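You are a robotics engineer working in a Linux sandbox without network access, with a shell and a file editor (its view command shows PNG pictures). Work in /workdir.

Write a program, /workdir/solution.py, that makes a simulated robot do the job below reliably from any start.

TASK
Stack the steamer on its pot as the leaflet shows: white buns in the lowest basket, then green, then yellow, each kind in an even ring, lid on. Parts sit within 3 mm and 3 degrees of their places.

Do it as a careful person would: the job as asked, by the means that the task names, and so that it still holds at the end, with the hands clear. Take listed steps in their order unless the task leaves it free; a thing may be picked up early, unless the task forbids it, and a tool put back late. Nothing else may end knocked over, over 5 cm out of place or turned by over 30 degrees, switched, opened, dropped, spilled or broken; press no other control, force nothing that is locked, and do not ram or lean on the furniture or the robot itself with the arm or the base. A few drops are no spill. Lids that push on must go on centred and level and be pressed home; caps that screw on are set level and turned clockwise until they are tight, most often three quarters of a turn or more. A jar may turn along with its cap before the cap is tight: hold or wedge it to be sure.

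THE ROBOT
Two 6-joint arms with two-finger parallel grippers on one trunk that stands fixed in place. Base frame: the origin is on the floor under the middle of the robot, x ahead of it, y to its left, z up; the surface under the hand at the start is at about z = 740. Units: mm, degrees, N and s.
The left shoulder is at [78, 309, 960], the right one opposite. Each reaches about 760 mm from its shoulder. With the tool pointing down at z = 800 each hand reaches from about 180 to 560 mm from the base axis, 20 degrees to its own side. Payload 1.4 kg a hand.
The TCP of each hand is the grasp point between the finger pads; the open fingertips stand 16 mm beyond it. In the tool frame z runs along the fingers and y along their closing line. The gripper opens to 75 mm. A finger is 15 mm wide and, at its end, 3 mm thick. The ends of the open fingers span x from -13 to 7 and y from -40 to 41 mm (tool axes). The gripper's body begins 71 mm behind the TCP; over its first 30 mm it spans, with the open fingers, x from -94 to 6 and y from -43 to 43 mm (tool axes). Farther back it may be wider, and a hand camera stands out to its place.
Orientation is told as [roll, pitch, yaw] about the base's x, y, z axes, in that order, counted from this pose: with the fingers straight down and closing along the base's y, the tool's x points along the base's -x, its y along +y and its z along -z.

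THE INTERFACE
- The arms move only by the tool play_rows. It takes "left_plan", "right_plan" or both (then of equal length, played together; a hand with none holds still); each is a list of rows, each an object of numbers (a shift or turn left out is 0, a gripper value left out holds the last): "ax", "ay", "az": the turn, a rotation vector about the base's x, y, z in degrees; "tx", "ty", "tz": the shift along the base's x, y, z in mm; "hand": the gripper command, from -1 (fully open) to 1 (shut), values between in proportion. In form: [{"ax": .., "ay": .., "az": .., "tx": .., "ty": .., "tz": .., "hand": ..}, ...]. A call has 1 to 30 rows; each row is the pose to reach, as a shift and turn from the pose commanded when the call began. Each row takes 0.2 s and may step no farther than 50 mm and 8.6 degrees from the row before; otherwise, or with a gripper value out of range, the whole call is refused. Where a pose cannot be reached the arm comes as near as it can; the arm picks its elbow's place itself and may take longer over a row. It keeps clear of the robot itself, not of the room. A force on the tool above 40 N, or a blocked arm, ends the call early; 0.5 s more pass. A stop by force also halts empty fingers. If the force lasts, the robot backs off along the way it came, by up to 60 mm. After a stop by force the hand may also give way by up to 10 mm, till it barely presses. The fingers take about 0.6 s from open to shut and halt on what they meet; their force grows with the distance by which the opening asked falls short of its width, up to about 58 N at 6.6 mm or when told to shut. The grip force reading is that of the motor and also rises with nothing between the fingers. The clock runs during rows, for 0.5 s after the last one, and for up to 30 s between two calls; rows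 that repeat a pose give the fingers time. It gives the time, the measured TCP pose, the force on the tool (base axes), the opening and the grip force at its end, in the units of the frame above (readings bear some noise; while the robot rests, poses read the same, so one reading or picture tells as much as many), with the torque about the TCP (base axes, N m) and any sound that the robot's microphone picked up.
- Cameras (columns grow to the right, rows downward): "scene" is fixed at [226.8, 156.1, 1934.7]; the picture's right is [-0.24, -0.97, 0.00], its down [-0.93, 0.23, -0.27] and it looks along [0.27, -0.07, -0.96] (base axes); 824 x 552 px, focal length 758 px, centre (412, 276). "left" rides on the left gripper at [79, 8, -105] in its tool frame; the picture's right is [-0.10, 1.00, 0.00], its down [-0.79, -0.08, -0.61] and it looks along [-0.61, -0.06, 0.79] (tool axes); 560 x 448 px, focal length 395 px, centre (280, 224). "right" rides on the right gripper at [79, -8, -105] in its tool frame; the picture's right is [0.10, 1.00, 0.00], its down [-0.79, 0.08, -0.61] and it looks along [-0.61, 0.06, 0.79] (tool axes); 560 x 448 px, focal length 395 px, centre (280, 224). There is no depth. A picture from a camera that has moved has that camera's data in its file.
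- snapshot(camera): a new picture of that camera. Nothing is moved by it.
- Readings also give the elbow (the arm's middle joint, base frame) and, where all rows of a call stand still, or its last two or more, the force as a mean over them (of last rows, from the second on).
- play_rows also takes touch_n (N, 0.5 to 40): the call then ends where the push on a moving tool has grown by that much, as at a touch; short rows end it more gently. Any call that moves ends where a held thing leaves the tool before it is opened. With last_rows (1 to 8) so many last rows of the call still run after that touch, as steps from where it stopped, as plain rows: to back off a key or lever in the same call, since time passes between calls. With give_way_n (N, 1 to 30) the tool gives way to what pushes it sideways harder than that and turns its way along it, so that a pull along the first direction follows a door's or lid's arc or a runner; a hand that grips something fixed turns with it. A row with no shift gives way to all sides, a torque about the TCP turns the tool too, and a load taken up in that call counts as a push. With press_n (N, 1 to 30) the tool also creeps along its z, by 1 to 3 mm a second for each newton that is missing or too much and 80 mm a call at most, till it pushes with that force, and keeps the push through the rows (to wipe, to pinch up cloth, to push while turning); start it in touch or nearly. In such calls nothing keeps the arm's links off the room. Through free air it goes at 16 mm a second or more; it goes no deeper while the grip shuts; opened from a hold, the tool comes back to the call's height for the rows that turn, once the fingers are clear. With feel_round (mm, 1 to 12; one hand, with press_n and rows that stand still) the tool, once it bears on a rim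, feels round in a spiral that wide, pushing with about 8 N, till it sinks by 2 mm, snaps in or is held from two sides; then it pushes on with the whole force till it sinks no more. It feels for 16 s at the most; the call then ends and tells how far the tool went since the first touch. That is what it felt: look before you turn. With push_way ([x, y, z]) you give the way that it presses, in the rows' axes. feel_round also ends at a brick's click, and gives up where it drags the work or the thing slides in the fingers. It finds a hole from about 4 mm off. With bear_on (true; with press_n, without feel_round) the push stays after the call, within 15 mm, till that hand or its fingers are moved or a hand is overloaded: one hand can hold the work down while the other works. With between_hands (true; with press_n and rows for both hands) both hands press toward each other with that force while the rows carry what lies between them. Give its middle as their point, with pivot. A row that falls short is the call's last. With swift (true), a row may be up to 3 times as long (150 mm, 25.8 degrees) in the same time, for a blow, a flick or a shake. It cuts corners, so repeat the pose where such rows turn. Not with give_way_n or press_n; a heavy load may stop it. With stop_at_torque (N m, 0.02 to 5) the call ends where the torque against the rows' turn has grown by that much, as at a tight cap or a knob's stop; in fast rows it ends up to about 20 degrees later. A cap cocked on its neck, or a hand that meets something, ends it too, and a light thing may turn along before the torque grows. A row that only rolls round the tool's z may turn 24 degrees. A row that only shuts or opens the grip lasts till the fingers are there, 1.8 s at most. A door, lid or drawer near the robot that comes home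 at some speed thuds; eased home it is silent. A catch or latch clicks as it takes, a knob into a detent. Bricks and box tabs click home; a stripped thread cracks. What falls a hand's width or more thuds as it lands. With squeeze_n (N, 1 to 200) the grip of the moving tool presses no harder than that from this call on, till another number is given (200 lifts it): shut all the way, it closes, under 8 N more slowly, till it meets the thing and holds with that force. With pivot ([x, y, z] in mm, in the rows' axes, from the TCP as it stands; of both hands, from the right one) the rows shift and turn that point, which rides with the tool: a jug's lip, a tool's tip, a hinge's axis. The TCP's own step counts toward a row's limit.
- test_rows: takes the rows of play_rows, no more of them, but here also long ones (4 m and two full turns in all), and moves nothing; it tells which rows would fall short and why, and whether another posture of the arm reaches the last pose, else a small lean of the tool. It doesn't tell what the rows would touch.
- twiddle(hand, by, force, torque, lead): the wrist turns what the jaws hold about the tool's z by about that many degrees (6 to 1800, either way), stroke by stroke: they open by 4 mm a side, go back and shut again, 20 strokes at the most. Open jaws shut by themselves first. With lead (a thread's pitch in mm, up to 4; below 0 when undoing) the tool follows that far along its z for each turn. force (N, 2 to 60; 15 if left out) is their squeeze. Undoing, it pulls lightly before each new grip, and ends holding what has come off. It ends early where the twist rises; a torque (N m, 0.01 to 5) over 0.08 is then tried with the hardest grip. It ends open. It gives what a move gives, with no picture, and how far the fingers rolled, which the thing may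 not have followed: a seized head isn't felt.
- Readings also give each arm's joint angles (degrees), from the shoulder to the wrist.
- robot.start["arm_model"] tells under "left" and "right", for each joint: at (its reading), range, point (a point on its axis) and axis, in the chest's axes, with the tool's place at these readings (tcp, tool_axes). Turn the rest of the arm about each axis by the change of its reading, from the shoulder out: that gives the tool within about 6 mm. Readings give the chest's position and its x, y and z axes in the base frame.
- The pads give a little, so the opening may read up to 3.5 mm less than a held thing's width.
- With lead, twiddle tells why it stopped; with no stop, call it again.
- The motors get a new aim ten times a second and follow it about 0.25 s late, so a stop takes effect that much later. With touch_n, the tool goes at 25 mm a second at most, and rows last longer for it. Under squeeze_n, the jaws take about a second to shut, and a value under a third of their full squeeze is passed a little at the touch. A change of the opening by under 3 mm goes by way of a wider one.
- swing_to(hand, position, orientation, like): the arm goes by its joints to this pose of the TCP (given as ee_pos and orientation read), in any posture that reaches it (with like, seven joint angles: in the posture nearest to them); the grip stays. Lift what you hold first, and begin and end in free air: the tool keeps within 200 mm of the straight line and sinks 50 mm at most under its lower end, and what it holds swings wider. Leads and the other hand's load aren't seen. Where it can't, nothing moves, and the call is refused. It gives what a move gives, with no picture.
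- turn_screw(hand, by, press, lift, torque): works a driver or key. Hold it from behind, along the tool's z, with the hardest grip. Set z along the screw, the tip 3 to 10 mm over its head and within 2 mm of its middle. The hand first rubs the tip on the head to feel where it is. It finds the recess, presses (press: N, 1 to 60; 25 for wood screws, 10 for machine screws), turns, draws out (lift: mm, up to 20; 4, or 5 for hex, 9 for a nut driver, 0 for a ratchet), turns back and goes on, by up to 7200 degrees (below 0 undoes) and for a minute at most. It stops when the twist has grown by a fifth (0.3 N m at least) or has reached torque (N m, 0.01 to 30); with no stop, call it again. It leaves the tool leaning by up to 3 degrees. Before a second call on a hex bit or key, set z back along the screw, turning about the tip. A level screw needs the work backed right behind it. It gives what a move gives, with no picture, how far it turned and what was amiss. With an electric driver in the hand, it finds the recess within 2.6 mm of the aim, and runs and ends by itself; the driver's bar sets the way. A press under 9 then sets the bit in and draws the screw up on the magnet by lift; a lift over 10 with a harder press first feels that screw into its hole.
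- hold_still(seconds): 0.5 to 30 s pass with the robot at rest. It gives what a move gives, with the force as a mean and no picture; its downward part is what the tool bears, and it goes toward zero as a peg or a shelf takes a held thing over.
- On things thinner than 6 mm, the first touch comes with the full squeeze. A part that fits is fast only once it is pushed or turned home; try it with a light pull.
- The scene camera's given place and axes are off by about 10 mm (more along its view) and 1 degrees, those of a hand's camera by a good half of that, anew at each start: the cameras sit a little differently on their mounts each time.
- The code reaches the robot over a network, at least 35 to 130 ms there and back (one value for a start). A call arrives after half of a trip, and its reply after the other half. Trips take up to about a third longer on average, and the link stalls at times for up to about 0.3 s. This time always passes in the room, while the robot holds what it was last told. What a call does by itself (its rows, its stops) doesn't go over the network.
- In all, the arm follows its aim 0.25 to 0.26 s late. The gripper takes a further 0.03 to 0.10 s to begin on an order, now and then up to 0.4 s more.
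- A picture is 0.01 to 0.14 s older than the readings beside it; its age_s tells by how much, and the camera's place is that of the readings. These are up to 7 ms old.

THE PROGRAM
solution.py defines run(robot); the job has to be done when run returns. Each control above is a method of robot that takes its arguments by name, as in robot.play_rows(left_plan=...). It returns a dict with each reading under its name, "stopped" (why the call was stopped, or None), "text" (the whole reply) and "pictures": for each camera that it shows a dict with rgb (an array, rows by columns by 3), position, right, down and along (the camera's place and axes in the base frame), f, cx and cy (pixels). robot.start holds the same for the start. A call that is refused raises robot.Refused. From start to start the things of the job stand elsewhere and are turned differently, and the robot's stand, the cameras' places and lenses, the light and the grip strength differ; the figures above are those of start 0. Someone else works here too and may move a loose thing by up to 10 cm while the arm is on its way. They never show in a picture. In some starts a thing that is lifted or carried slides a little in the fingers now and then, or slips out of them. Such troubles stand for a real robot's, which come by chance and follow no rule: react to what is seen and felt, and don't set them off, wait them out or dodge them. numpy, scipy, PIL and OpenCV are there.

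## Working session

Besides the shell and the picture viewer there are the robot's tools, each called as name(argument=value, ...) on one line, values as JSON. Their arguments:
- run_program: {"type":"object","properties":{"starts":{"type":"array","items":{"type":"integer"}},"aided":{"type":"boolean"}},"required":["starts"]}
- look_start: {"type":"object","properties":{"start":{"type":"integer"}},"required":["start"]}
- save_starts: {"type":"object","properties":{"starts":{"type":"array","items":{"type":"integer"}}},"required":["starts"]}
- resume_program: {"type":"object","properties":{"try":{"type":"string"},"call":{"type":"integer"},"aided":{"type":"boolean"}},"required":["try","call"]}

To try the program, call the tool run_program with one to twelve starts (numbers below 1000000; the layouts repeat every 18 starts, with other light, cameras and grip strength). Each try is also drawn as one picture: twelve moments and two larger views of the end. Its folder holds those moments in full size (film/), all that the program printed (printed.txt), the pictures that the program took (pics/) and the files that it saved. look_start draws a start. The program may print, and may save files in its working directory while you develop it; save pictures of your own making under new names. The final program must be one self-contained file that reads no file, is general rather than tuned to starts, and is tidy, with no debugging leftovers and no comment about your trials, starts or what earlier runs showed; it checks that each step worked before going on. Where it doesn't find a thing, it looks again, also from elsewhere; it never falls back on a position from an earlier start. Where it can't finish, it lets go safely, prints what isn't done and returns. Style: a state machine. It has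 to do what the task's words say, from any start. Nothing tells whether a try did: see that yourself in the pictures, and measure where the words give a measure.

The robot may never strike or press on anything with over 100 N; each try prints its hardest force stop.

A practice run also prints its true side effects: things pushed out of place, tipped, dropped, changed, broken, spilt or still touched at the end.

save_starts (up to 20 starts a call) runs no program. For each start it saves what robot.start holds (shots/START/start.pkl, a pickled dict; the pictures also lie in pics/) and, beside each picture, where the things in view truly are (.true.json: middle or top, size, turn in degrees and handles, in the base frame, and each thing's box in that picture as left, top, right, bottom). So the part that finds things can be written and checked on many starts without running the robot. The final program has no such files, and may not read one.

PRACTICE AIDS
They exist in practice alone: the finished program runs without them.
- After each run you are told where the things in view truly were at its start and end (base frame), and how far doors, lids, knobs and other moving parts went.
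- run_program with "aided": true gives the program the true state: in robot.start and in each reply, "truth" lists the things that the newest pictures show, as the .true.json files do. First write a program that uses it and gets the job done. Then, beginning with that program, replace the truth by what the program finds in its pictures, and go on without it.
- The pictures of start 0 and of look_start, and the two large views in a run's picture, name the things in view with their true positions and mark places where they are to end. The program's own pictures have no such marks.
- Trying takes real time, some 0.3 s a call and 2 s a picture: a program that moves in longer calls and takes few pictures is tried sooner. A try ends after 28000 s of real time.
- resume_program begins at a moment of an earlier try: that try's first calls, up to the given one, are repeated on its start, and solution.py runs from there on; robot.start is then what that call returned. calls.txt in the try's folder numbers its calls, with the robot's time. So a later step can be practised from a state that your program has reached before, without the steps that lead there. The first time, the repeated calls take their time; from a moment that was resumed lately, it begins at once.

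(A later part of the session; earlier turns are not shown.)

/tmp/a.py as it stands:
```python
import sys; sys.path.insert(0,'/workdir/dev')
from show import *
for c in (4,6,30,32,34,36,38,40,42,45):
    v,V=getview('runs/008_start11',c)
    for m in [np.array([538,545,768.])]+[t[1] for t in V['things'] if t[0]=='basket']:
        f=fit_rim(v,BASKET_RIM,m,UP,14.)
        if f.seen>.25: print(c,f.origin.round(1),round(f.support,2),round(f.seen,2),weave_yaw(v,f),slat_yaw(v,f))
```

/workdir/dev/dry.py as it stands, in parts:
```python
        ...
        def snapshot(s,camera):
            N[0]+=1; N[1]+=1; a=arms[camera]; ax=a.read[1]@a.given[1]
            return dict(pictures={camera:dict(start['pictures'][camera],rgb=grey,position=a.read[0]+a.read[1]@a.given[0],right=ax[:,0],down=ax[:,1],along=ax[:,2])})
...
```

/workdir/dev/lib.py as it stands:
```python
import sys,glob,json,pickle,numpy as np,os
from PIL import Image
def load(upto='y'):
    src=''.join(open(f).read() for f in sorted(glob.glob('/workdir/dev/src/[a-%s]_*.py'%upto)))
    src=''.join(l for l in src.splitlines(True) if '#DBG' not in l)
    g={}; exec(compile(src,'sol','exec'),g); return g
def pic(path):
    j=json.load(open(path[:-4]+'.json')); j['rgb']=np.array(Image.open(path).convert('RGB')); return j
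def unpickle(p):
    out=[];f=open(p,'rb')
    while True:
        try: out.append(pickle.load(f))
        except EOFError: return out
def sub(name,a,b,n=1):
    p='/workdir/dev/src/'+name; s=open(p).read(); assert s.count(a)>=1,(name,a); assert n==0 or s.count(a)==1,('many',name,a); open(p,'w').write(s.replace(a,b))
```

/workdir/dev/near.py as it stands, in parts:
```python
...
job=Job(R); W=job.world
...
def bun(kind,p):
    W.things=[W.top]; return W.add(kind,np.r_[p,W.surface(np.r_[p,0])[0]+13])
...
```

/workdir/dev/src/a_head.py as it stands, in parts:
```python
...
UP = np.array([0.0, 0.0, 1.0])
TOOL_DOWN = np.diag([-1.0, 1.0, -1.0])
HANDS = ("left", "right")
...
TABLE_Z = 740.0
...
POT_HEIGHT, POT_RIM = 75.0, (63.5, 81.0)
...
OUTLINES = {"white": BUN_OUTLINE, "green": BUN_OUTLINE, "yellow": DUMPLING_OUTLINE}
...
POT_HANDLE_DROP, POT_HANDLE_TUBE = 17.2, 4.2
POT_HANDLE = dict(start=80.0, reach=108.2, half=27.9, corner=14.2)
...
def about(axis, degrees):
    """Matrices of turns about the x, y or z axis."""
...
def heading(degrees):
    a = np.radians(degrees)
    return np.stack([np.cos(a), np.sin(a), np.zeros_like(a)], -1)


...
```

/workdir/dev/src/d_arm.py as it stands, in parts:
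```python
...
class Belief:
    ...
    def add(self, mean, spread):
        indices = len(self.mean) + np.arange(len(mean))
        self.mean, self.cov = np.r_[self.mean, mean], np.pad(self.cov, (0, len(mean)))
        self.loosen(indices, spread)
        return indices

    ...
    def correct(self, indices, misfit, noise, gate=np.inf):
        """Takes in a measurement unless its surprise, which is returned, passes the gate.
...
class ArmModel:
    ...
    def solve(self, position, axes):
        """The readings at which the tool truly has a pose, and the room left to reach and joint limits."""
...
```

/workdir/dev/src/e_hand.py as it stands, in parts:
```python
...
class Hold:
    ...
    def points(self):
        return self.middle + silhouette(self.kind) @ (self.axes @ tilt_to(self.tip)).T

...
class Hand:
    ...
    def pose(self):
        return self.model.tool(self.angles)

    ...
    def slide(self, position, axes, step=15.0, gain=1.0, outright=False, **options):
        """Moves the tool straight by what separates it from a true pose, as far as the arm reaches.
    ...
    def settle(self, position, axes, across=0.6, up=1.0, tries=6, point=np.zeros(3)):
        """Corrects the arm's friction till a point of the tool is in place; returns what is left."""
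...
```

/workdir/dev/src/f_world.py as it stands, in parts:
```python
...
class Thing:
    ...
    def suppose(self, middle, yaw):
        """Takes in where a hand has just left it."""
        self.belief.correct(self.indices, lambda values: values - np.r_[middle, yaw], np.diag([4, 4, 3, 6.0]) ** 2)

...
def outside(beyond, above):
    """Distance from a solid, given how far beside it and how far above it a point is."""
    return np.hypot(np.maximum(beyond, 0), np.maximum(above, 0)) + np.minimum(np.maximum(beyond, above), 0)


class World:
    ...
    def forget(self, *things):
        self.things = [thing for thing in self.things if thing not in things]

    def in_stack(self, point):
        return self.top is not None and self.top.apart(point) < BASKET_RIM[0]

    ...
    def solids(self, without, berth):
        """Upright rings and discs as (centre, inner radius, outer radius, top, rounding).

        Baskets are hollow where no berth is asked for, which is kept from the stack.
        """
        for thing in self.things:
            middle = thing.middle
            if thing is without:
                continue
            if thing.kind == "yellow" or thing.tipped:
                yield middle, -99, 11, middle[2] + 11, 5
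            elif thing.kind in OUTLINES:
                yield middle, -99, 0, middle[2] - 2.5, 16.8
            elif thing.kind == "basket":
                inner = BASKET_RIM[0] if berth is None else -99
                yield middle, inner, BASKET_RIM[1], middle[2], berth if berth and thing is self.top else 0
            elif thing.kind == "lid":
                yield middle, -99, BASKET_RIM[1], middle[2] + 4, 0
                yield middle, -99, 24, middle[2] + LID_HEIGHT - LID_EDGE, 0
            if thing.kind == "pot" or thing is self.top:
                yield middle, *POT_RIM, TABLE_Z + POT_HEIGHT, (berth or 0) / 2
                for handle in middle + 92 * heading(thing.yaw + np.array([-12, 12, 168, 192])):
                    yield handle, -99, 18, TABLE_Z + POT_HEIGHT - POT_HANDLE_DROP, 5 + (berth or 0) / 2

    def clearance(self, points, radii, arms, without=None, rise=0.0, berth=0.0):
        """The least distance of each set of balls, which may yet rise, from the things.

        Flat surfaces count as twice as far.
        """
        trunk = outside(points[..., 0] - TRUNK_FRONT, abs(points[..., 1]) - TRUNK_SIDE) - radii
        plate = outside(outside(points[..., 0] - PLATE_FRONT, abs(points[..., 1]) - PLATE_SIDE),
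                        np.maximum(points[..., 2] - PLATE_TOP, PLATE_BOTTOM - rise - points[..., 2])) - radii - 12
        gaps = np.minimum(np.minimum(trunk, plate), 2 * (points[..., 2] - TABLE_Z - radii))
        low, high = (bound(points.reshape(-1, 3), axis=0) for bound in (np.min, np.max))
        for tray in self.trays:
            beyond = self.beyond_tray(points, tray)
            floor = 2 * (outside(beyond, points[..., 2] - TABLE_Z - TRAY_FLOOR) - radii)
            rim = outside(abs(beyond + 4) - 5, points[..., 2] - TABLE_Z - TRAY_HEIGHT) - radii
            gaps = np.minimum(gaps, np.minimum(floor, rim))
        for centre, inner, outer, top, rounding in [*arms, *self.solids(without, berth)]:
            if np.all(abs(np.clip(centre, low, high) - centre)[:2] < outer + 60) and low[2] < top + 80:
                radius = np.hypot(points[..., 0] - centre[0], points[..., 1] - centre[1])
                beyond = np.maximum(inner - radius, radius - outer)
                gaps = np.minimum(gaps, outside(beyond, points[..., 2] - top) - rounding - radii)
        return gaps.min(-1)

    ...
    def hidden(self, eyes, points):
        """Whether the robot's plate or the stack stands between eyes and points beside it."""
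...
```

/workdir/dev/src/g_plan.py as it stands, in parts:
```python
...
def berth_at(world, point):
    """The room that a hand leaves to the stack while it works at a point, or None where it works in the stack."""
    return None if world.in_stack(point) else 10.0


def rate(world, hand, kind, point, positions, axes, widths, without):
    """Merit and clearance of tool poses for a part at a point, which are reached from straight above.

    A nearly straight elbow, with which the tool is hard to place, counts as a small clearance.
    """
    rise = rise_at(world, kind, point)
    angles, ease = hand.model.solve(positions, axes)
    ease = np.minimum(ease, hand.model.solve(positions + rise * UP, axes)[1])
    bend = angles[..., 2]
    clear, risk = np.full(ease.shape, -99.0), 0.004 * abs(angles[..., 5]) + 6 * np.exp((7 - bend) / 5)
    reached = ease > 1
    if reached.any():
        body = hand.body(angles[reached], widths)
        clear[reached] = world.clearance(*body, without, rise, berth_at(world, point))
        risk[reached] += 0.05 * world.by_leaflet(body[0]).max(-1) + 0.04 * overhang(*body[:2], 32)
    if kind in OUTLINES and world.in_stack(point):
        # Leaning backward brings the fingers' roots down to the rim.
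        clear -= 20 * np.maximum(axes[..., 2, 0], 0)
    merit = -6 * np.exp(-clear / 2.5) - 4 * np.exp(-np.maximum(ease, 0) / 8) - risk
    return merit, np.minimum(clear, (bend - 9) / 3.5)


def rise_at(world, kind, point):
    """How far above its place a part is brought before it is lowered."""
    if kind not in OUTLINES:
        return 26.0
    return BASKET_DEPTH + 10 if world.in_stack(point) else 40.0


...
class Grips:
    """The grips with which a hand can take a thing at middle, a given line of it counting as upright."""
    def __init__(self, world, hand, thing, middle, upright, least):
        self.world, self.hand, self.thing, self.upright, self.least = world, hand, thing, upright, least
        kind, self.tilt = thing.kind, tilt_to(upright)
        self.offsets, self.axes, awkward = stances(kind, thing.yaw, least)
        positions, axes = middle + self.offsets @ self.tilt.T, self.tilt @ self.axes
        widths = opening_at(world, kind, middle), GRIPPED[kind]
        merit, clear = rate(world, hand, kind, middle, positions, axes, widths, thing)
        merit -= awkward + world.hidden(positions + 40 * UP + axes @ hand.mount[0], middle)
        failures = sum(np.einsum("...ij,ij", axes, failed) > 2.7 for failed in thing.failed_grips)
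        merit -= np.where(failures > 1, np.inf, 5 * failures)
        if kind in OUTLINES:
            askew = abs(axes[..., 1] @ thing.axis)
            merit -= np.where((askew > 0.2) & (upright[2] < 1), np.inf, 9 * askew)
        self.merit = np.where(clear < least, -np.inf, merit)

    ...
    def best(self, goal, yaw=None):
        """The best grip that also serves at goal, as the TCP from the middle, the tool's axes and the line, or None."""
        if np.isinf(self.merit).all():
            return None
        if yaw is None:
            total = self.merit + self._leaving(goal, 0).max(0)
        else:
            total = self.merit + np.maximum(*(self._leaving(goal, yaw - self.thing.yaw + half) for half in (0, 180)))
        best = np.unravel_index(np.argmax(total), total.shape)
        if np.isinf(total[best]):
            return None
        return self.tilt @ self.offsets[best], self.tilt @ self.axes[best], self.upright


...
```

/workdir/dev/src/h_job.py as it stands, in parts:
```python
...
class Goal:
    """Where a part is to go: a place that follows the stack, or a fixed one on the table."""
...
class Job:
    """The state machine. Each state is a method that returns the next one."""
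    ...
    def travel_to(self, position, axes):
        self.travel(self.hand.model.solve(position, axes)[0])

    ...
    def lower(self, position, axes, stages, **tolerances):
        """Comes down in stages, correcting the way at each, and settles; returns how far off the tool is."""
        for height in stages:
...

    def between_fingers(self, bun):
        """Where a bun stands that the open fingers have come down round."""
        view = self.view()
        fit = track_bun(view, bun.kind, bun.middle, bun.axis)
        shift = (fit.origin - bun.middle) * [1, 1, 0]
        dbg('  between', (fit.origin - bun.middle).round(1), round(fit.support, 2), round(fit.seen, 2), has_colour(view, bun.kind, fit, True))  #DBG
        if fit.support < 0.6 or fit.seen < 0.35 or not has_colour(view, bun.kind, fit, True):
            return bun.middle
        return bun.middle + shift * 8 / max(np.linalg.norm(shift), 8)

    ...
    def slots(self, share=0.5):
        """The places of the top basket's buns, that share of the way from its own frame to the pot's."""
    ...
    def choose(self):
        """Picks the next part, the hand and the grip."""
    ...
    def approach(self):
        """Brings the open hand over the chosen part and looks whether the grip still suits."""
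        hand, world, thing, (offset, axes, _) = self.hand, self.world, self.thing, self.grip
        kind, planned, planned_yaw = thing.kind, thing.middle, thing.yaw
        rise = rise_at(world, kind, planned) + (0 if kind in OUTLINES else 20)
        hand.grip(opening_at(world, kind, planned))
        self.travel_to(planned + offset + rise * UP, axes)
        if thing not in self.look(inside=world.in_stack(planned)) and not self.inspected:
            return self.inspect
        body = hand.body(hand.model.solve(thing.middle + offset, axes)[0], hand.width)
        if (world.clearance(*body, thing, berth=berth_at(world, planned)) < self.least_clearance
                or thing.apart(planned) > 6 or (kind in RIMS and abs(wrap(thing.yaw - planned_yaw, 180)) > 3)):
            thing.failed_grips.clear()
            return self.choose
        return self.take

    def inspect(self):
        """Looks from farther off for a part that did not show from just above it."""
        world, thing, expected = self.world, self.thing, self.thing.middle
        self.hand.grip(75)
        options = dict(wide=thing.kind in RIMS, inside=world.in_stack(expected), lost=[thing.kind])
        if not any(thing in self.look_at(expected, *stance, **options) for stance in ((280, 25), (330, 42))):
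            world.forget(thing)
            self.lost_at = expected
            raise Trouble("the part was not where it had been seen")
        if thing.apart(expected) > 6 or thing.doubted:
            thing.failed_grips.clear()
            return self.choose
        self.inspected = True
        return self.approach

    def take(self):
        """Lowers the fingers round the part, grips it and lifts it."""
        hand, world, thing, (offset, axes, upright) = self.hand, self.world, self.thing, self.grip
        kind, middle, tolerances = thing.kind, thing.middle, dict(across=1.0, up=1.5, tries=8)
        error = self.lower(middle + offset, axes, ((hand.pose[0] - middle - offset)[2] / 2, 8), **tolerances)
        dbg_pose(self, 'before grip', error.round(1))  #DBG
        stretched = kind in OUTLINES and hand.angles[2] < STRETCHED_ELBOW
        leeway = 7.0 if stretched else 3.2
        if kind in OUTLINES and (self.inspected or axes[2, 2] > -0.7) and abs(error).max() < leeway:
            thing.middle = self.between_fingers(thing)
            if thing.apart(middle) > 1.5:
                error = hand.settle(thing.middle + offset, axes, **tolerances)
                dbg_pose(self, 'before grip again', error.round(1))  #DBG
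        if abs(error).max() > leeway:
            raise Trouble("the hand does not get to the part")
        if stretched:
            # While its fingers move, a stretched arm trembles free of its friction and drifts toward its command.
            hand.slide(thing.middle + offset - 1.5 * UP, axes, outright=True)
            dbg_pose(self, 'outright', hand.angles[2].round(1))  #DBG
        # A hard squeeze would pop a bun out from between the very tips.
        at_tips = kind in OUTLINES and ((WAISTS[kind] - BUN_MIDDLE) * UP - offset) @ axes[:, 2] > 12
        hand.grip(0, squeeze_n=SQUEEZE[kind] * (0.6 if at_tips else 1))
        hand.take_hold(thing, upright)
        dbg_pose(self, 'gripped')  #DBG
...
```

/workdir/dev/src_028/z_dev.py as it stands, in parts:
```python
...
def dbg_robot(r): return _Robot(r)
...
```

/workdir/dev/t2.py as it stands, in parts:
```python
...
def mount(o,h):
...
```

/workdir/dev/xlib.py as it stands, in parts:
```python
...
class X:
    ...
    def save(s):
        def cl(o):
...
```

View /tmp/s264.png

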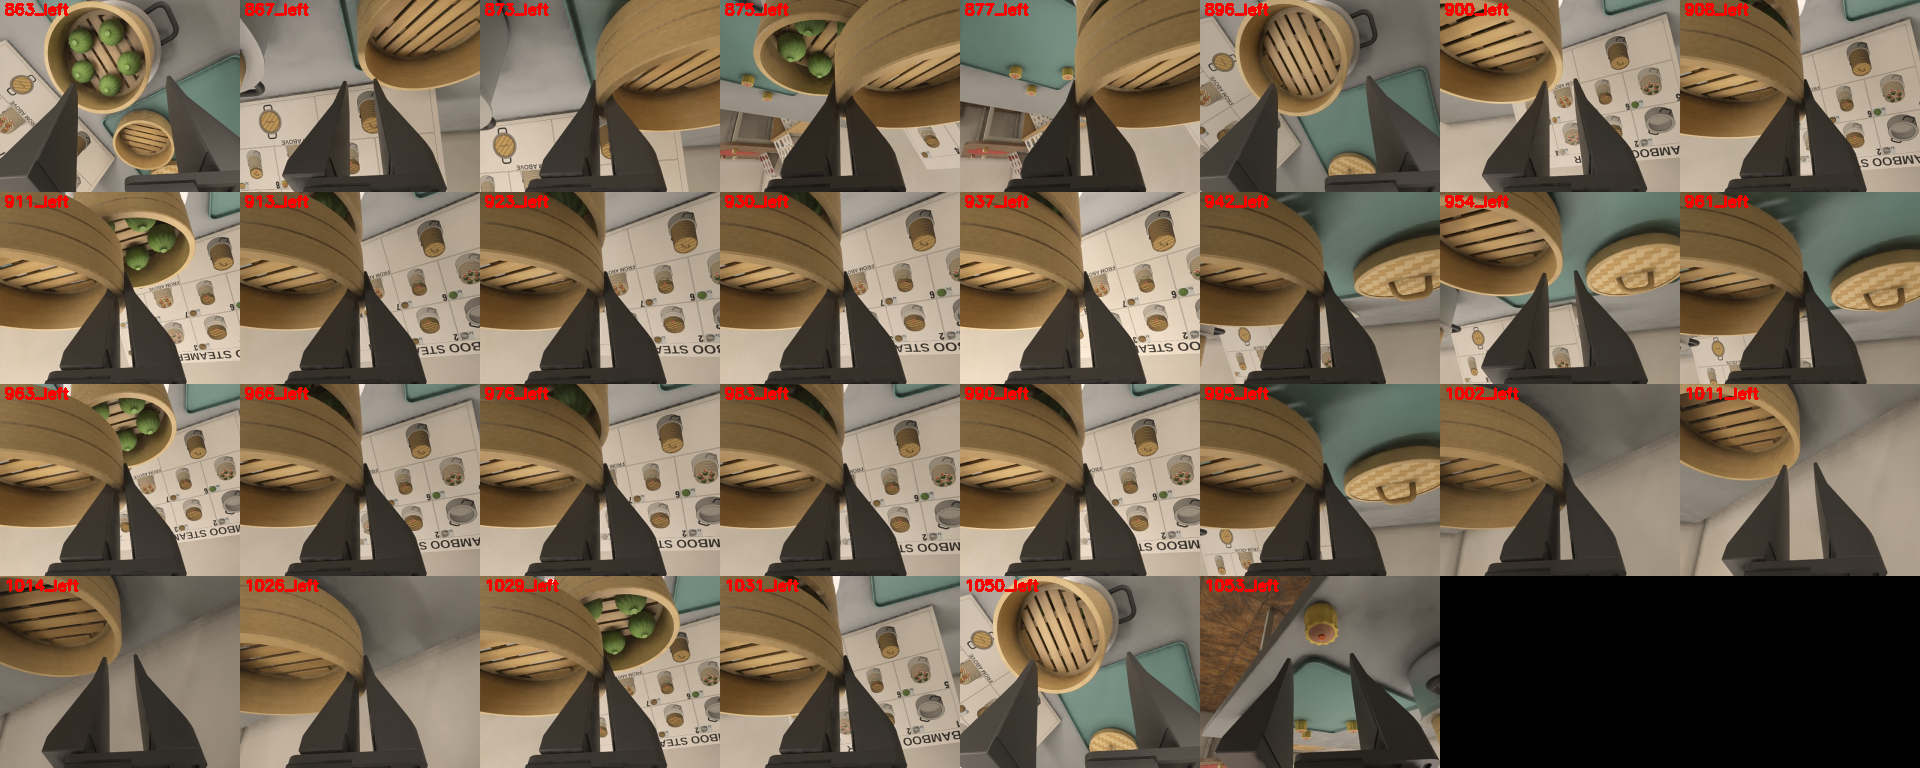

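```bash
cd /workdir; cat dev/src/z_dev.py; cat dev/build.py; sed -n 1174,1186p runs/029_start275/calls.txt; grep -n "def heading" -A8 dev/src/a_head.py; grep -n "def unit" -A4 dev/src/a_head.py; grep -n "berth" dev/src/*.py | cut -c1-170
```

```text
# ---- development only
import pickle as _pickle, time as _time
_LOG = open('debug.txt', 'w'); _CALLS = [0, 0.0, None]; _N = [0]
_NM = {'white': 'pork bun', 'green': 'spinach bun', 'yellow': 'open dumpling', 'pot': 'steamer pot', 'basket': 'bamboo basket', 'lid': 'bamboo lid'}
def dbg(*a):
    print('[%d %.0f %.0f]' % (_CALLS[0], _CALLS[1], _time.process_time()), *a, file=_LOG, flush=True)
def tool_text(axes):
    z, y, x = Rotation.from_matrix(axes @ TOOL_DOWN).as_euler('ZYX', degrees=True)
    return '(%.0f %.0f %.0f)' % (z, -y, x)
class _Robot:
    def __init__(s, r): s.r = r; s.start = r.start; s.Refused = r.Refused; s.f = open('calls.pkl', 'wb'); _pickle.dump(('start', {}, _plain(r.start)), s.f)
    def __getattr__(s, n):
        def call(**k):
            o = getattr(s.r, n)(**k); _CALLS[0] += 1; _CALLS[1] = o.get('t', _CALLS[1]); _CALLS[2] = o.get('truth', _CALLS[2])
            if 't' in o: _CALLS[3:] = [o]
            if o.get('sound') or 'ound' in o.get('text', ''): dbg('SOUND', [l for l in o['text'].splitlines() if 'ound' in l])
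            _pickle.dump((n, k, _plain(o)), s.f); s.f.flush(); return o
        return call
def _plain(o):
    o = dict(o)
    if 'pictures' in o: o['pictures'] = {c: {k: v for k, v in p.items() if k != 'rgb'} for c, p in o['pictures'].items()}
    return o
def dbg_robot(r): return _Robot(r)
_VIEWS = open('views.pkl', 'wb')
def dbg_view(job, view):
    h = job.hand; _N[0] += 1
    _pickle.dump(dict(call=_CALLS[0], hand=h.name, f=view.f, position=view.position, axes=view.axes, grey=view.grey, width=h.width, angles=h.angles, pose=h.pose, mount=h.mount,
        hold=h.hold and dict(h.hold.__dict__), things=[(t.kind, t.middle, t.yaw, t.axis, t is job.world.top) for t in job.world.things], truth=_CALLS[2]), _VIEWS); _VIEWS.flush()
    job._before = h.pose
def dbg_seen(job, view, seen):
    p, R = job.hand.pose
    dbg(' look', job.hand.name, p.round(0), tool_text(R), 'jump', (p - job._before[0]).round(1), rotvec_of(R @ job._before[1].T).round(1), ''.join(t.kind[0] for t in seen))
    if _CALLS[2]:
        E = []
        for t in seen:
            c = [np.r_[x['centre'][:2], x['foot_top_z'][0] + MIDDLES[t.kind], x['yaw']] for x in _CALLS[2] if x['name'] == _NM[t.kind]]
            if c:
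                c = min(c, key=lambda c: np.linalg.norm(c[:3] - t.middle))
                if np.linalg.norm(c[:3] - t.middle) < 40 and job.world.in_stack(t.middle): E.append((t.kind[0], c.tolist(), (t.middle - c[:3]).round(1).tolist()) + ((round(float(wrap(t.yaw - c[3] - 90, 180)), 1),) if t.kind not in OUTLINES else ()))
        if E: dbg('   truth', *E)
def dbg_pose(job, tag, *more):
    h = job.hand; p, R = h.pose; o = _CALLS[3]
    dbg('  ' + tag, p.round(1), tool_text(R), 'w', h.width, o[h.name + '_gripper_force'], 'F', o[h.name + '_wrist_force'], 'lag', (h.commanded[0] - h.read[0]).round(1), *more, *([('held', (p + R @ h.hold.middle).round(1).tolist())] if h.hold else []))
def dbg_world(job):
    for t in job.world.things: dbg('  thing', t.kind, t.middle.round(1), round(t.yaw, 1))
    dbg('  trays', [(c.round(0).tolist(), round(bearing(m[:, 0]))) for c, m in job.world.trays])
    for h in job.hands.values(): dbg('  errors', h.name, job.world.belief.mean[h.model.indices].round(1).tolist(), h.mount[0].round(1), h.mount_support)
    _pickle.dump(dict(mean=job.world.belief.mean, cov=job.world.belief.cov, things=[(t.kind, t.indices) for t in job.world.things], trays=job.world.trays, table=job.world.table, mounts={n: h.mount for n, h in job.hands.items()}), open('world.pkl', 'wb'))
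def dbg_hook(job): pass
def dbg_after(job): pass
import sys,glob,os
os.chdir('/workdir')
final='final' in sys.argv
src=''.join(open(f).read() for f in sorted(glob.glob('dev/src/[a-y]_*.py')))
if final: src=''.join(l for l in src.splitlines(True) if '#DBG' not in l)
else:
    src+=open('dev/src/z_dev.py').read()
    for a in sys.argv[1:]: src+='\n'+open(a).read()
open('solution.py','w').write(src);compile(src,'solution.py','exec');print(len(src.splitlines()),'lines')
1174 2083.9 s play_rows
1175 2084.0 s snapshot
1176 2085.9 s play_rows
1177 2089.0 s play_rows
1178 2089.2 s snapshot
1179 2090.3 s play_rows
1180 2092.9 s play_rows
1181 2093.1 s snapshot
1182 2094.4 s play_rows
1183 2096.9 s play_rows
1184 2097.1 s snapshot
1185 2098.1 s play_rows
1186 2105.0 s play_rows
91:def heading(degrees):
92-    a = np.radians(degrees)
93-    return np.stack([np.cos(a), np.sin(a), np.zeros_like(a)], -1)
94-
95-
96-def bearing(v):
97-    return float(np.degrees(np.arctan2(v[1], v[0])))
98-
99-
87:def unit(v):
88-    return v / np.linalg.norm(v, axis=-1, keepdims=True)
89-
90-
91-def heading(degrees):
dev/src/f_world.py:212:    def solids(self, without, berth):
dev/src/f_world.py:215:        Baskets are hollow where no berth is asked for, which is kept from the stack.
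dev/src/f_world.py:226:                inner = BASKET_RIM[0] if berth is None else -99
dev/src/f_world.py:227:                yield middle, inner, BASKET_RIM[1], middle[2], berth if berth and thing is self.top else 0
dev/src/f_world.py:232:                yield middle, *POT_RIM, TABLE_Z + POT_HEIGHT, (berth or 0) / 2
dev/src/f_world.py:234:                    yield handle, -99, 18, TABLE_Z + POT_HEIGHT - POT_HANDLE_DROP, 5 + (berth or 0) / 2
dev/src/f_world.py:236:    def clearance(self, points, radii, arms, without=None, rise=0.0, berth=0.0):
dev/src/f_world.py:251:        for centre, inner, outer, top, rounding in [*arms, *self.solids(without, berth)]:
dev/src/g_plan.py:55:def berth_at(world, point):
dev/src/g_plan.py:73:        clear[reached] = world.clearance(*body, without, rise, berth_at(world, point))
dev/src/h_job.py:327:        if (world.clearance(*body, thing, berth=berth_at(world, planned)) < self.least_clearance
dev/src/h_job.py:494:            room = world.clearance(*hand.body(hand.angles, opening), berth=None)
```

```bash
cd /workdir; python3 - <<'EOF'
import sys; sys.path.insert(0,'dev')
from lib import *
sub('f_world.py','''    def solids(self, without, berth):
        """Upright rings''','''    def beside_handles(self, points):
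        """How far points lie outside the pot's handles, seen from above."""
        along, across, _ = np.moveaxis(abs((points - self.top.middle) @ about(2, self.top.yaw)), -1, 0)
        reach, half, corner = (POT_HANDLE[name] for name in ("reach", "half", "corner"))
        return outside(along - reach + corner, across - half + corner) - corner - POT_HANDLE_TUBE

    def solids(self, without, berth, handles):
        """Upright rings''')
sub('f_world.py','''                for handle in middle + 92 * heading(thing.yaw + np.array([-12, 12, 168, 192])):''','''                for handle in middle + 92 * heading(thing.yaw + np.array([-12, 12, 168, 192])) if handles else ():''')
sub('f_world.py','''without=None, rise=0.0, berth=0.0):''','''without=None, rise=0.0, berth=0.0, under=False):''')
sub('f_world.py','''        Flat surfaces count as twice as far.
''','''        Flat surfaces count as twice as far. The room under the pot's handles is free only where that is asked for.
''')
sub('f_world.py','''        for centre, inner, outer, top, rounding in [*arms, *self.solids(without, berth)]:''','''        if under:
            below = TABLE_Z + POT_HEIGHT - POT_HANDLE_DROP - POT_HANDLE_TUBE - points[..., 2]
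            gaps = np.minimum(gaps, outside(self.beside_handles(points), below) - radii - 3)
        for centre, inner, outer, top, rounding in [*arms, *self.solids(without, berth, not under)]:''')
sub('g_plan.py','''def rate(world, hand, kind, point, positions, axes, widths, without):''','''def ways_out(world, kind, point, axes):
    """How tools have to draw back before they can rise with a part, which is not at all but under a pot's handle."""
    under = kind in OUTLINES and not world.in_stack(point) and world.beside_handles(point) < 19
    return 40.0 * under * np.cross(UP, axes[..., 1])


def rate(world, hand, kind, point, positions, axes, widths, without, under=False):''')
sub('g_plan.py','''without, rise, berth_at(world, point))''','''without, rise, berth_at(world, point), under)''')
sub('g_plan.py','''        merit, clear = rate(world, hand, kind, middle, positions, axes, widths, thing)
        merit -= awkward + world.hidden(positions + 40 * UP + axes @ hand.mount[0], middle)
''','''        self.ways = ways_out(world, kind, middle, axes)
        merit, clear = rate(world, hand, kind, middle, positions + self.ways, axes, widths, thing)
        if self.ways.any():
            merit, clear = np.minimum((merit, clear), rate(world, hand, kind, middle, positions, axes, widths, thing, True))
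            merit[world.beside_handles(middle + self.ways) < 22] = -np.inf
        merit -= awkward + world.hidden(positions + self.ways + 40 * UP + axes @ hand.mount[0], middle)
''')
sub('g_plan.py','''            merit, clear = np.minimum((merit, clear), rate(world, hand, kind, middle, positions, axes, widths, thing, True))
''','''            under = rate(world, hand, kind, middle, positions, axes, widths, thing, under=True)
            merit, clear = np.minimum((merit, clear), under)
''')
sub('g_plan.py','''        """The best grip that also serves at goal, as the TCP from the middle, the tool's axes and the line, or None."""''','''        """The best grip that also serves at goal, or None: TCP from the middle, tool axes, the line, the way out."""''')
sub('g_plan.py','''self.tilt @ self.axes[best], self.upright
''','''self.tilt @ self.axes[best], self.upright, self.ways[best]
''')
sub('h_job.py','''(offset, axes, _) = self.hand''','''(offset, axes, _, way_out) = self.hand''')
sub('h_job.py','''self.travel_to(planned + offset + rise * UP, axes)''','''self.travel_to(planned + offset + way_out + rise * UP, axes)''')
sub('h_job.py','''hand.model.solve(thing.middle + offset, axes)[0], hand.width)''','''hand.model.solve(thing.middle + offset + way_out, axes)[0], hand.width)''')
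sub('h_job.py','''(offset, axes, upright) = self.hand''','''(offset, axes, upright, way_out) = self.hand''')
sub('h_job.py','''        error = self.lower(middle + offset, axes, ((hand.pose[0] - middle - offset)[2] / 2, 8), **tolerances)
''','''        error = self.lower(middle + offset + way_out, axes, ((hand.pose[0] - middle - offset)[2] / 2, 8), **tolerances)
        if way_out.any():
            hand.slide(middle + offset + way_out / 4, axes, 8)
            error = hand.settle(middle + offset, axes, **tolerances)
''')
sub('h_job.py','''        if abs(error).max() > leeway:
            raise''','''        if abs(error).max() > leeway:
            self.draw_back(way_out)
            raise''')
sub('h_job.py','''        world.forget(thing)
        position, axes = hand.pose
        hand.slide(position + rise_at(world, kind, middle) * UP, axes)
''','''        world.forget(thing)
        self.draw_back(way_out)
        position, axes = hand.pose
        hand.slide(position + rise_at(world, kind, middle) * UP, axes)
''')
sub('h_job.py','''    def between_fingers(self, bun):''','''    def draw_back(self, way_out):
        """Brings the fingers out from under a handle of the pot, if they are there."""
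        if way_out.any():
            position, axes = self.hand.pose
            self.hand.slide(position + way_out + 8 * UP, axes, 8)

    def between_fingers(self, bun):''')
EOF
cat > dev/near2.py <<'EOF'
from near import *
def plan(kind,p):
    t=bun(kind,p); goal=job.slots()[2]
    for least in (2.5,-0.5,-3):
        for n in HANDS:
            g=Grips(W,job.hands[n],t,t.middle,UP,least)
            if np.isfinite(g.merit).any():
                i=np.unravel_index(np.argmax(g.merit),g.merit.shape); z,y,x=Rotation.from_matrix(g.axes[i]@TOOL_DOWN).as_euler('ZYX',degrees=True)
                return '%s %.1f (%.0f %.0f) %.0f'%(n[0],least,z,-y,np.linalg.norm(g.ways[i]))
    return '-'
print(plan('yellow',[378,3]),flush=True)
for a in (180,195,210): print(a,[plan('yellow',np.array([483,32])+r*heading(a)[:2]) for r in (99,104,110,120)],flush=True)
EOF
cd dev; time timeout 100 python3 near2.py; cat x_lid.py | head -30
```

```text
l -0.5 (30 56) 40
180 ['-', '-', 'l -3.0 (0 55) 40', 'l -0.5 (30 56) 40']
195 ['r -3.0 (48 56) 40', 'l -0.5 (36 56) 40', 'l -0.5 (30 56) 40', 'l 2.5 (30 56) 40']
210 ['l -0.5 (36 56) 40', 'r -0.5 (66 52) 0', 'l -0.5 (48 51) 0', 'l 2.5 (-132 -30) 0']
def dbg_hook(job):
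    B=[t.middle for t in job.world.of_kind('basket')]
    if len(B)!=3: return
    k=np.argmin([sum(np.linalg.norm(a-b) for b in B) for a in B]);c=sum(B)-2*B[k]-25*UP
    for d,sl in ((220,22),(180,45),(170,68),(300,40)):
        a=viewpoint(job.world,job.hand,c,d,sl)
        if a is not None: job.travel(a);dbg('LIDVIEW');job.look()
    for yaw,lean,back in ((90,5,90),(-60,25,90),(100,25,60)):
        R=tool_axes(yaw,lean,15 if yaw<0 else -15);a,e=job.hand.model.solve(c+30*UP+back*R@unit(np.array([.4,0,-1])),R)
        if e>3: job.travel(a);dbg('LIDVIEW');job.look()
real	0m31.015s
user	0m29.514s
sys	0m1.512s
```

```bash
cd /workdir; cat > dev/x_under.py <<'EOF'
def run(robot):
    job = Job(dbg_robot(robot)); W = job.world
    W.top = W.add('basket', np.array([482, 32, 956.])); W.top.suppose(np.array([482, 32, 956.]), -1.0); W.layers = 3
    W.belief.correct(W.top.indices[2:3], lambda v: v - 956, np.eye(1) * 0.3)
    job.goal = Goal('yellow', np.zeros(3))
    job.run()
EOF
python3 dev/build.py dev/x_under.py
```

```text
2583 lines
```

resume_program(try="029_start275", call=1187, aided=false)

```text
start 275: the program crashed; ended at 2108 s after 0 calls; force stops 0; side effects: none; picture: runs/030_start275/film.png
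truly, at the start (base frame, mm): steamer pot middle [483.0, 32.0, 777.0], turned -91.0 degrees; bamboo basket middle [406.0, 223.0, 771.0], turned -85.0 degrees; pork bun middle [328.0, -53.0, 754.0], turned -73.0 degrees; pork bun middle [583.0, -248.0, 758.0], turned 61.0 degrees; pork bun middle [332.0, -407.0, 754.0], turned 124.0 degrees; pork bun middle [594.0, -165.0, 758.0], turned -30.0 degrees; pork bun middle [440.0, -332.0, 758.0], turned 32.0 degrees; bamboo basket middle [391.0, 388.0, 771.0], turned -60.0 degrees; spinach bun middle [498.0, -390.0, 754.0], turned 98.0 degrees; spinach bun middle [297.0, -295.0, 754.0], turned 178.0 degrees; spinach bun middle [325.0, 20.0, 754.0], turned -90.0 degrees; spinach bun middle [603.0, -334.0, 758.0], turned 108.0 degrees; spinach bun middle [360.0, -311.0, 758.0], turned 174.0 degrees; bamboo basket middle [571.0, 237.0, 771.0], turned -35.0 degrees; open dumpling middle [412.0, -410.0, 755.0], turned -64.0 degrees; open dumpling middle [383.0, -259.0, 759.0], turned 146.0 degrees
truly, at the end (base frame, mm): steamer pot middle [483.0, 32.0, 777.0], turned -91.0 degrees; bamboo basket middle [482.0, 31.0, 882.0], turned -90.0 degrees; pork bun middle [450.0, 55.0, 833.0], turned -45.0 degrees; pork bun middle [494.0, 68.0, 833.0], turned 9.0 degrees; bamboo basket middle [482.0, 32.0, 835.0], turned -90.0 degrees; spinach bun middle [451.0, 54.0, 880.0], turned -42.0 degrees; spinach bun middle [520.0, 31.0, 880.0], turned -144.0 degrees; bamboo basket middle [482.0, 32.0, 929.0], turned -91.0 degrees; open dumpling middle [378.0, 3.0, 755.0], turned 8.0 degrees; open dumpling middle [484.0, 67.0, 928.0], turned -118.0 degrees; open dumpling middle [448.0, 32.0, 928.0], turned 133.0 degrees; open dumpling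 middle [483.0, -2.0, 928.0], turned 125.0 degrees; bamboo lid middle [557.0, 402.0, 770.0], turned -85.0 degrees; parts tray middle [481.0, 313.0, 746.0], turned -85.0 degrees; bamboo steamer leaflet middle [830.0, -21.0, 873.0], turned -99.0 degrees; parts tray middle [473.0, -221.0, 746.0], turned -90.0 degrees
Traceback (most recent call last):
  File "solution.py", line 2579, in run
    job = Job(dbg_robot(robot)); W = job.world
  File "solution.py", line 1931, in __init__
    self.hands = {name: Hand(robot, name, self.world.belief) for name in HANDS}
                        ~~~~^^^^^^^^^^^^^^^^^^^^^^^^^^^^^^^^
  File "solution.py", line 1017, in __init__
    view = View(start["pictures"][name])
                ~~~~~~~~~~~~~~~~~^^^^^^
KeyError: 'left'
```

```bash
cd /workdir; cat > dev/x_under.py <<'EOF'
def run(robot):
    robot = dbg_robot(robot); robot.start = dict(robot.start)
    robot.start['pictures'] = {n: robot.snapshot(camera=n)['pictures'][n] for n in HANDS}
    job = Job(robot); W = job.world
    W.top = W.add('basket', np.array([482, 32, 956.])); W.top.suppose(np.array([482, 32, 956.]), -1.0); W.layers = 3
    W.belief.correct(W.top.indices[2:3], lambda v: v - 956, np.eye(1) * 0.3)
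    job.goal = Goal('yellow', np.zeros(3))
    t0 = _time.time(); choose = job.choose
    def limited():
        return None if _CALLS[0] > 130 or _time.time() - t0 > 200 else choose()
    job.choose = limited
    job.run()
EOF
python3 dev/build.py dev/x_under.py
```

```text
2589 lines
```

resume_program(try="029_start275", call=1187, aided=false)

```text
start 275: the program ran to its end; ended at 2332 s after 129 calls; force stops 0; side effects: none; picture: runs/031_start275/film.png
truly, at the start (base frame, mm): steamer pot middle [483.0, 32.0, 777.0], turned -91.0 degrees; bamboo basket middle [406.0, 223.0, 771.0], turned -85.0 degrees; pork bun middle [328.0, -53.0, 754.0], turned -73.0 degrees; pork bun middle [583.0, -248.0, 758.0], turned 61.0 degrees; pork bun middle [332.0, -407.0, 754.0], turned 124.0 degrees; pork bun middle [594.0, -165.0, 758.0], turned -30.0 degrees; pork bun middle [440.0, -332.0, 758.0], turned 32.0 degrees; bamboo basket middle [391.0, 388.0, 771.0], turned -60.0 degrees; spinach bun middle [498.0, -390.0, 754.0], turned 98.0 degrees; spinach bun middle [297.0, -295.0, 754.0], turned 178.0 degrees; spinach bun middle [325.0, 20.0, 754.0], turned -90.0 degrees; spinach bun middle [603.0, -334.0, 758.0], turned 108.0 degrees; spinach bun middle [360.0, -311.0, 758.0], turned 174.0 degrees; bamboo basket middle [571.0, 237.0, 771.0], turned -35.0 degrees; open dumpling middle [412.0, -410.0, 755.0], turned -64.0 degrees; open dumpling middle [383.0, -259.0, 759.0], turned 146.0 degrees
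truly, at the end (base frame, mm): steamer pot middle [483.0, 32.0, 777.0], turned -91.0 degrees; bamboo basket middle [482.0, 31.0, 882.0], turned -90.0 degrees; bamboo basket middle [482.0, 32.0, 835.0], turned -90.0 degrees; bamboo basket middle [482.0, 32.0, 929.0], turned -91.0 degrees; open dumpling middle [378.0, 3.0, 755.0], turned 8.0 degrees; open dumpling middle [450.0, 514.0, 755.0], turned -103.0 degrees; open dumpling middle [376.0, 612.0, 755.0], turned 171.0 degrees; open dumpling middle [489.0, 224.0, 759.0], turned 158.0 degrees; bamboo lid middle [557.0, 402.0, 770.0], turned -85.0 degrees; parts tray middle [481.0, 313.0, 746.0], turned -85.0 degrees; parts tray middle [473.0, -221.0, 746.0], turned -90.0 degrees; bamboo steamer leaflet middle [830.0, -21.0, 873.0], turned -99.0 degrees
```

```bash
cd /workdir; cp dev/solution_028.py solution.py; R=$(ls -d runs/*_start275 | tail -1); grep -v "slide\|look\|thing\|errors" $R/debug.txt | cut -c1-190 | head -50; for r in 028 029; do ls -l --time-style=+%H:%M runs/${r}_start*/film.png | awk '{printf "%s ",$6}'; echo; done
```

```text
[2 0 1] STATE survey
[25 2150 8]   trays [([470.0, -223.0, 746.0], -2), ([460.0, 293.0, 746.0], 6)]
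[25 2150 8] STATE limited
[25 2150 8] STATE search
[49 2195 11] STATE limited
[49 2195 11] CHOSEN left yellow [484.7  -1.9 926.1] tool (-78 45 0) in tool [4.2 0.  9.1] goal [484. 224. 757.] None
[49 2195 11] STATE approach
[52 2204 11]    surprise yellow [484.3  67.1 926. ] [-35.4 -37.9   0.4] 2440 [ 0.001 -0.     1.   ]
[52 2204 11] STATE take
[57 2210 11]   before grip [484.3   1.9 935.2] (-78 45 0) w 41.7 0.1 F [0.4, 0.2, 0.2] lag [-0.1 -0.5 -0.6] [-0.1  0.2 -1.2]
[58 2212 11]   gripped [484.5   1.8 934.2] (-78 45 0) w 30.3 7.8 F [-1.0, 0.8, -0.2] lag [-0.3 -0.3  0.5] ('held', [485.2, -1.6, 927.0])
[59 2214 11] STATE carry
[59 2214 11]   set-down yaw 33.0 clear 11.1 tool (-45 45 0)
[59 2214 11]   low yellow 273 [1012 1015 1017 1018 1018 1018 1017 1015  855] [1012 1015 1017 1018 1018  991  924  856  812]
[61 2218 11]   hold yellow [2.6 0.  7.4] fit [2.8 0.1 9.3] 0.79 0.59
[61 2218 12] STATE set_down
[71 2229 12]   set down [481.9 226.3 765.8] (-45 45 0) w 30.3 7.5 F [0.7, 0.4, -0.4] lag [-1.2 -1.5  1.4] [ 0.4 -0.  -0.3] ('held', [484.4, 224.0, 757.7])
[71 2229 12] STATE release
[72 2230 12]   released [481.7 226.8 765.6] (-45 45 0) w 39.8 0.2 F [-1.3, -0.1, 0.1] lag [-0.9 -2.   1.5] ('held', [484.1, 224.5, 757.5])
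[74 2233 12] STATE limited
[74 2233 13]   TIER 0.9
[74 2233 13] CHOSEN left yellow [484.3  67.1 926. ] tool (42 52 -0) in tool [10.3  0.  13.5] goal [436. 512. 753.] None
[74 2233 13] STATE approach
[78 2244 14] STATE take
[83 2252 14]   before grip [481.4  64.7 944.8] (42 52 -0) w 41.8 0.1 F [-0.5, 1.4, 0.3] lag [-0.6 -1.  -0.1] [0.6 0.2 1.2]
[84 2252 14]   between [ 0.6  0.4 -0.2] 0.07 1.0 False
[85 2254 14]   gripped [481.7  65.  944.5] (42 52 -0) w 29.1 7.1 F [1.4, -1.1, 1.1] lag [-0.9 -1.3  0.3] ('held', [484.2, 67.0, 927.1])
[86 2256 14] STATE carry
[86 2256 14]   set-down yaw 15.0 clear 20.6 tool (57 52 -0)
[86 2256 14]   low yellow 522 [1011 1027 1029 1030 1030 1030 1028 1026  859] [1011 1027 1005  978  848  842  865  841  818]
[88 2262 14]   hold yellow [11.8 -0.  13.3] fit [12.7  0.2 13.9] 0.79 0.77
[88 2262 14] STATE set_down
[96 2272 14]   set down [434.6 509.3 772.4] (57 52 -0) w 29.1 7.1 F [0.6, 0.3, 1.0] lag [-1.7 -1.7 -0.1] [ 0.3 -0.1  0.1] ('held', [436.3, 511.9, 754.1])
[96 2272 14] STATE release
[97 2273 14]   released [434.  509.5 771.9] (57 52 -0) w 40.2 0.1 F [0.4, 0.1, 0.9] lag [-1.1 -1.9  0.4] ('held', [435.7, 512.1, 753.5])
[99 2276 14] STATE limited
[99 2276 15]   TIER 1.2
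[99 2276 15] CHOSEN left yellow [448.9  29.  926.2] tool (6 25 0) in tool [ 2.1 -0.  11.7] goal [356. 608. 753.] None
[99 2276 15] STATE approach
[102 2284 15] STATE take
[106 2290 15]   before grip [445.3  28.5 938.5] (6 25 0) w 42.0 0.0 F [0.9, 0.3, 0.0] lag [-1.1 -2.1  1.8] [-0.5 -0.2  0.9]
[107 2291 15]   gripped [445.6  28.3 937.9] (6 25 -0) w 29.6 14.1 F [-0.5, 1.1, -0.3] lag [-1.4 -1.9  2.4] ('held', [448.9, 28.6, 926.1])
[108 2293 15] STATE carry
[108 2293 15]   set-down yaw 39.0 clear 17.5 tool (45 25 -0)
[108 2293 15]   low yellow 698 [1018 1019 1020 1021 1021 1020 1020 1019  865] [1018 1019  915  836  836  836  836  826  813]
[111 2302 16]   hold yellow [ 2.1 -0.  12.1] fit [ 1.4 -0.1 11.8] 0.76 0.59
[111 2302 16] STATE set_down
[114 2305 16]   set down [353.4 605.5 765.5] (45 26 -0) w 29.6 14.2 F [0.6, 0.7, 0.7] lag [-1.5 -2.3 -1.5] [0.  0.1 0.2] ('held', [356.0, 608.1, 754.2])
[114 2305 16] STATE release
[115 2306 16]   released [353.5 604.9 765.1] (45 26 0) w 39.8 0.1 F [1.0, 0.7, -0.3] lag [-1.6 -1.7 -1.1] ('held', [356.2, 607.5, 753.8])
00:00 00:00 00:00 00:00 00:00 00:00 00:00 00:00 00:00 00:00 00:00 00:00 
00:00 00:00 00:00 00:00 00:00 00:00 00:00 00:00 00:00 00:00 00:00 00:00 
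```

```bash
cd /workdir; rm -rf dev/src_under; cp -r dev/src dev/src_under; cp dev/src_028/* dev/src/; cmp solution.py runs/029_start275/solution.py && cmp solution.py runs/028_start252/solution.py && echo "solution.py = the file of both batches"; grep -c "dbg\|open(\|truth" solution.py
python3 - <<'EOF'
import pickle,numpy as np
O={264:[(0,1),(1,2),(1,1)],265:[(0,0),(-1,0),(-1,-1)],266:[(0,0)]*3,267:[(0,-1),(0,-1),(0,0)],268:[(1,-1),(0,0),(0,0)],269:[(-1,0),(-1,1),(0,1)],270:[(-1,0),(-1,0),(0,-1)],271:[(-1,0),(-1,0),(0,0)],272:[(1,1),(1,0),(1,1)],273:[(-1,0),(1,0),(0,0)],274:[(-1,0)]*3}
for n,o in O.items():
    r=[]
    for l in range(3):
        B,S=pickle.load(open('/tmp/ring_%d_%d.pkl'%(n,l),'rb')); r.append(round(float(np.linalg.norm(B[:,None]+o[l]-S,axis=-1).min(0).max()),1))
    print(n,'worst bun from the pot',r)
from PIL import Image
im=Image.new('RGB',(1560,960))
for i,n in enumerate(O): im.paste(Image.open('/tmp/ring_%d.png'%n),(780*(i%2),160*(i//2)))
im.save('/tmp/rings029.png')
EOF
(for n in 264 265 266 267 268 269 270 271 272 273 274 275; do echo 029_start$n; done) | timeout 200 xargs -P 2 -n 6 python3 dev/slips.py | sort
```

```text
solution.py = the file of both batches
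1
264 worst bun from the pot [2.8, 4.0, 2.1]
265 worst bun from the pot [1.1, 1.0, 1.1]
266 worst bun from the pot [1.7, 1.9, 1.7]
267 worst bun from the pot [1.9, 1.3, 1.9]
268 worst bun from the pot [2.9, 1.6, 1.8]
269 worst bun from the pot [1.5, 1.5, 1.9]
270 worst bun from the pot [2.5, 1.3, 2.1]
271 worst bun from the pot [1.6, 1.8, 1.9]
272 worst bun from the pot [1.8, 1.9, 2.3]
273 worst bun from the pot [1.3, 2.2, 1.3]
274 worst bun from the pot [1.7, 1.8, 1.9]
264 OOOrhhhOOOahOrhOrhOrhOrhOrhOaahhhOaahOahahOrhhhOOOahOrhOrhOahOrhOrhOrhOrhOrhOaahOrhOrhOrhOrhOOOOOOOOOahahOahahOrhOrhhhOrhhhhhhhrhhhhhhhhrrhhhOahOahahOahahOahahOrhOrhOrhOrhOhhhhOO [724, 733]
265 OOOOOOOOOOOOOOOOOOOOOOOOOOOOOrhhhOaOOahOahOaahOahOahOrhhhOahOahOaahOahOahOrhOrhhhOahOrhOahOahOrhOrhOahahOhhhhO [47, 62, 77, 92, 108, 123, 174]
266 OOrhhhOOOahOahOrhOahahOahahOahahOrOrhhhhOrhhhOOOOOahOahahOaahOrOhOrrhOaahOrhOrOhOrhOahahOrhhhhOrhhhhOrhhhOrhhhhOOOahOrhOrhOahOaahOrhOahahOhhhhOhhhhOO [301, 381, 498, 592]
267 OOOrhhhOahOaOOahOahOahahOaahOOrhhhOahOrhOahOrhOrhOahOahahOahahOrhhhOahOaahOahOahOhhhhO [105]
268 OOOrhhhOOOahOahahOaahhhOOahahOrhOrhOrhOrrhOrhOrhOrhOOOOOahahOrhhhOrhhhOahOahahOaahhhOrhOahahOrhOrhOrhOrhOrhOaahaahOrhOrhOrhhhhOrhhhOrhhhOOOahOrhOahhhOaahOahahOrhOrhOrhOhhhhO [476]
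269 OOOOOOOOOOOOOOOOOOOOOOOOOOOOOOOOOrhhhOOOOOOOahOahOaahOaahOahOrhhhOOOahOahOaahOrhOrhOahOahOrhhhOahOahOrOhOahOahOhhhhO [47, 62, 78, 93, 107, 123, 136, 182, 634]
270 OOrhhhOOOOOahOahOrhOrhOahOahOahahOrhOrrhhhOahOrhOrhOahahOaahOaahahOahahOrhOrhhhOrhhhOahOaahOrahOahOrhOahOhhhhhO [73]
271 OOOOrhhhOOOahOahOrhOaahOahOrhOaOarhahOrhhhOaOOahOahOahOahOahahOrhOrhhhOrhhhOahOaahOahOahahOhhhhO [241, 323]
272 OOOrhhhOOOOOahOahOahOrhOrhOahahOaahhhOrhOrhhhOahOahOrhOahOrhOahOahOrhhhOahOaahOahOrhOahOhhhhO [75]
273 OOOrhhhOOOOOahOahOrhOaOOOahOahahOahahOrhhhhOahOahahOaahhhOrhOrhOahahOahahOrhhhOahOahOrhOrhOahOrhOahahOhhhhOO [77, 182]
274 OOrhhhOOOahOaahOrhOrhOrahOOrhOrhOrhOahOahahOrhhhOOOOOahahOahOrhOahahOrhOrahOrhOrhOahahOahahOrhOhhhhOrhhhOOOahOrhOahahOrhOOOOOaahOahahOrhOhhhhOhhhhhO [435, 1006]
275 OOOOrhhhOOOahOahahOrhOrhOrhOOOahahOrhOrhOrhOrhOahahOOahahOOhhhhOahOahahOrhOrhOrhOaahOrOrOhOrhOahahOahahOrhOrhOrhhhOOOOOaahahOahOaahOrhOrhOrhOrhOahaOOOOOOOOOOOOOOOOOOOOOOOOOOOOOOOOOOOOOOOOOOOOOOOOOO [716, 722, 940, 1178, 1184, 1197, 1210, 1222, 1237, 1249, 1263, 1275, 1288, 1300, 1314, 1326]
```

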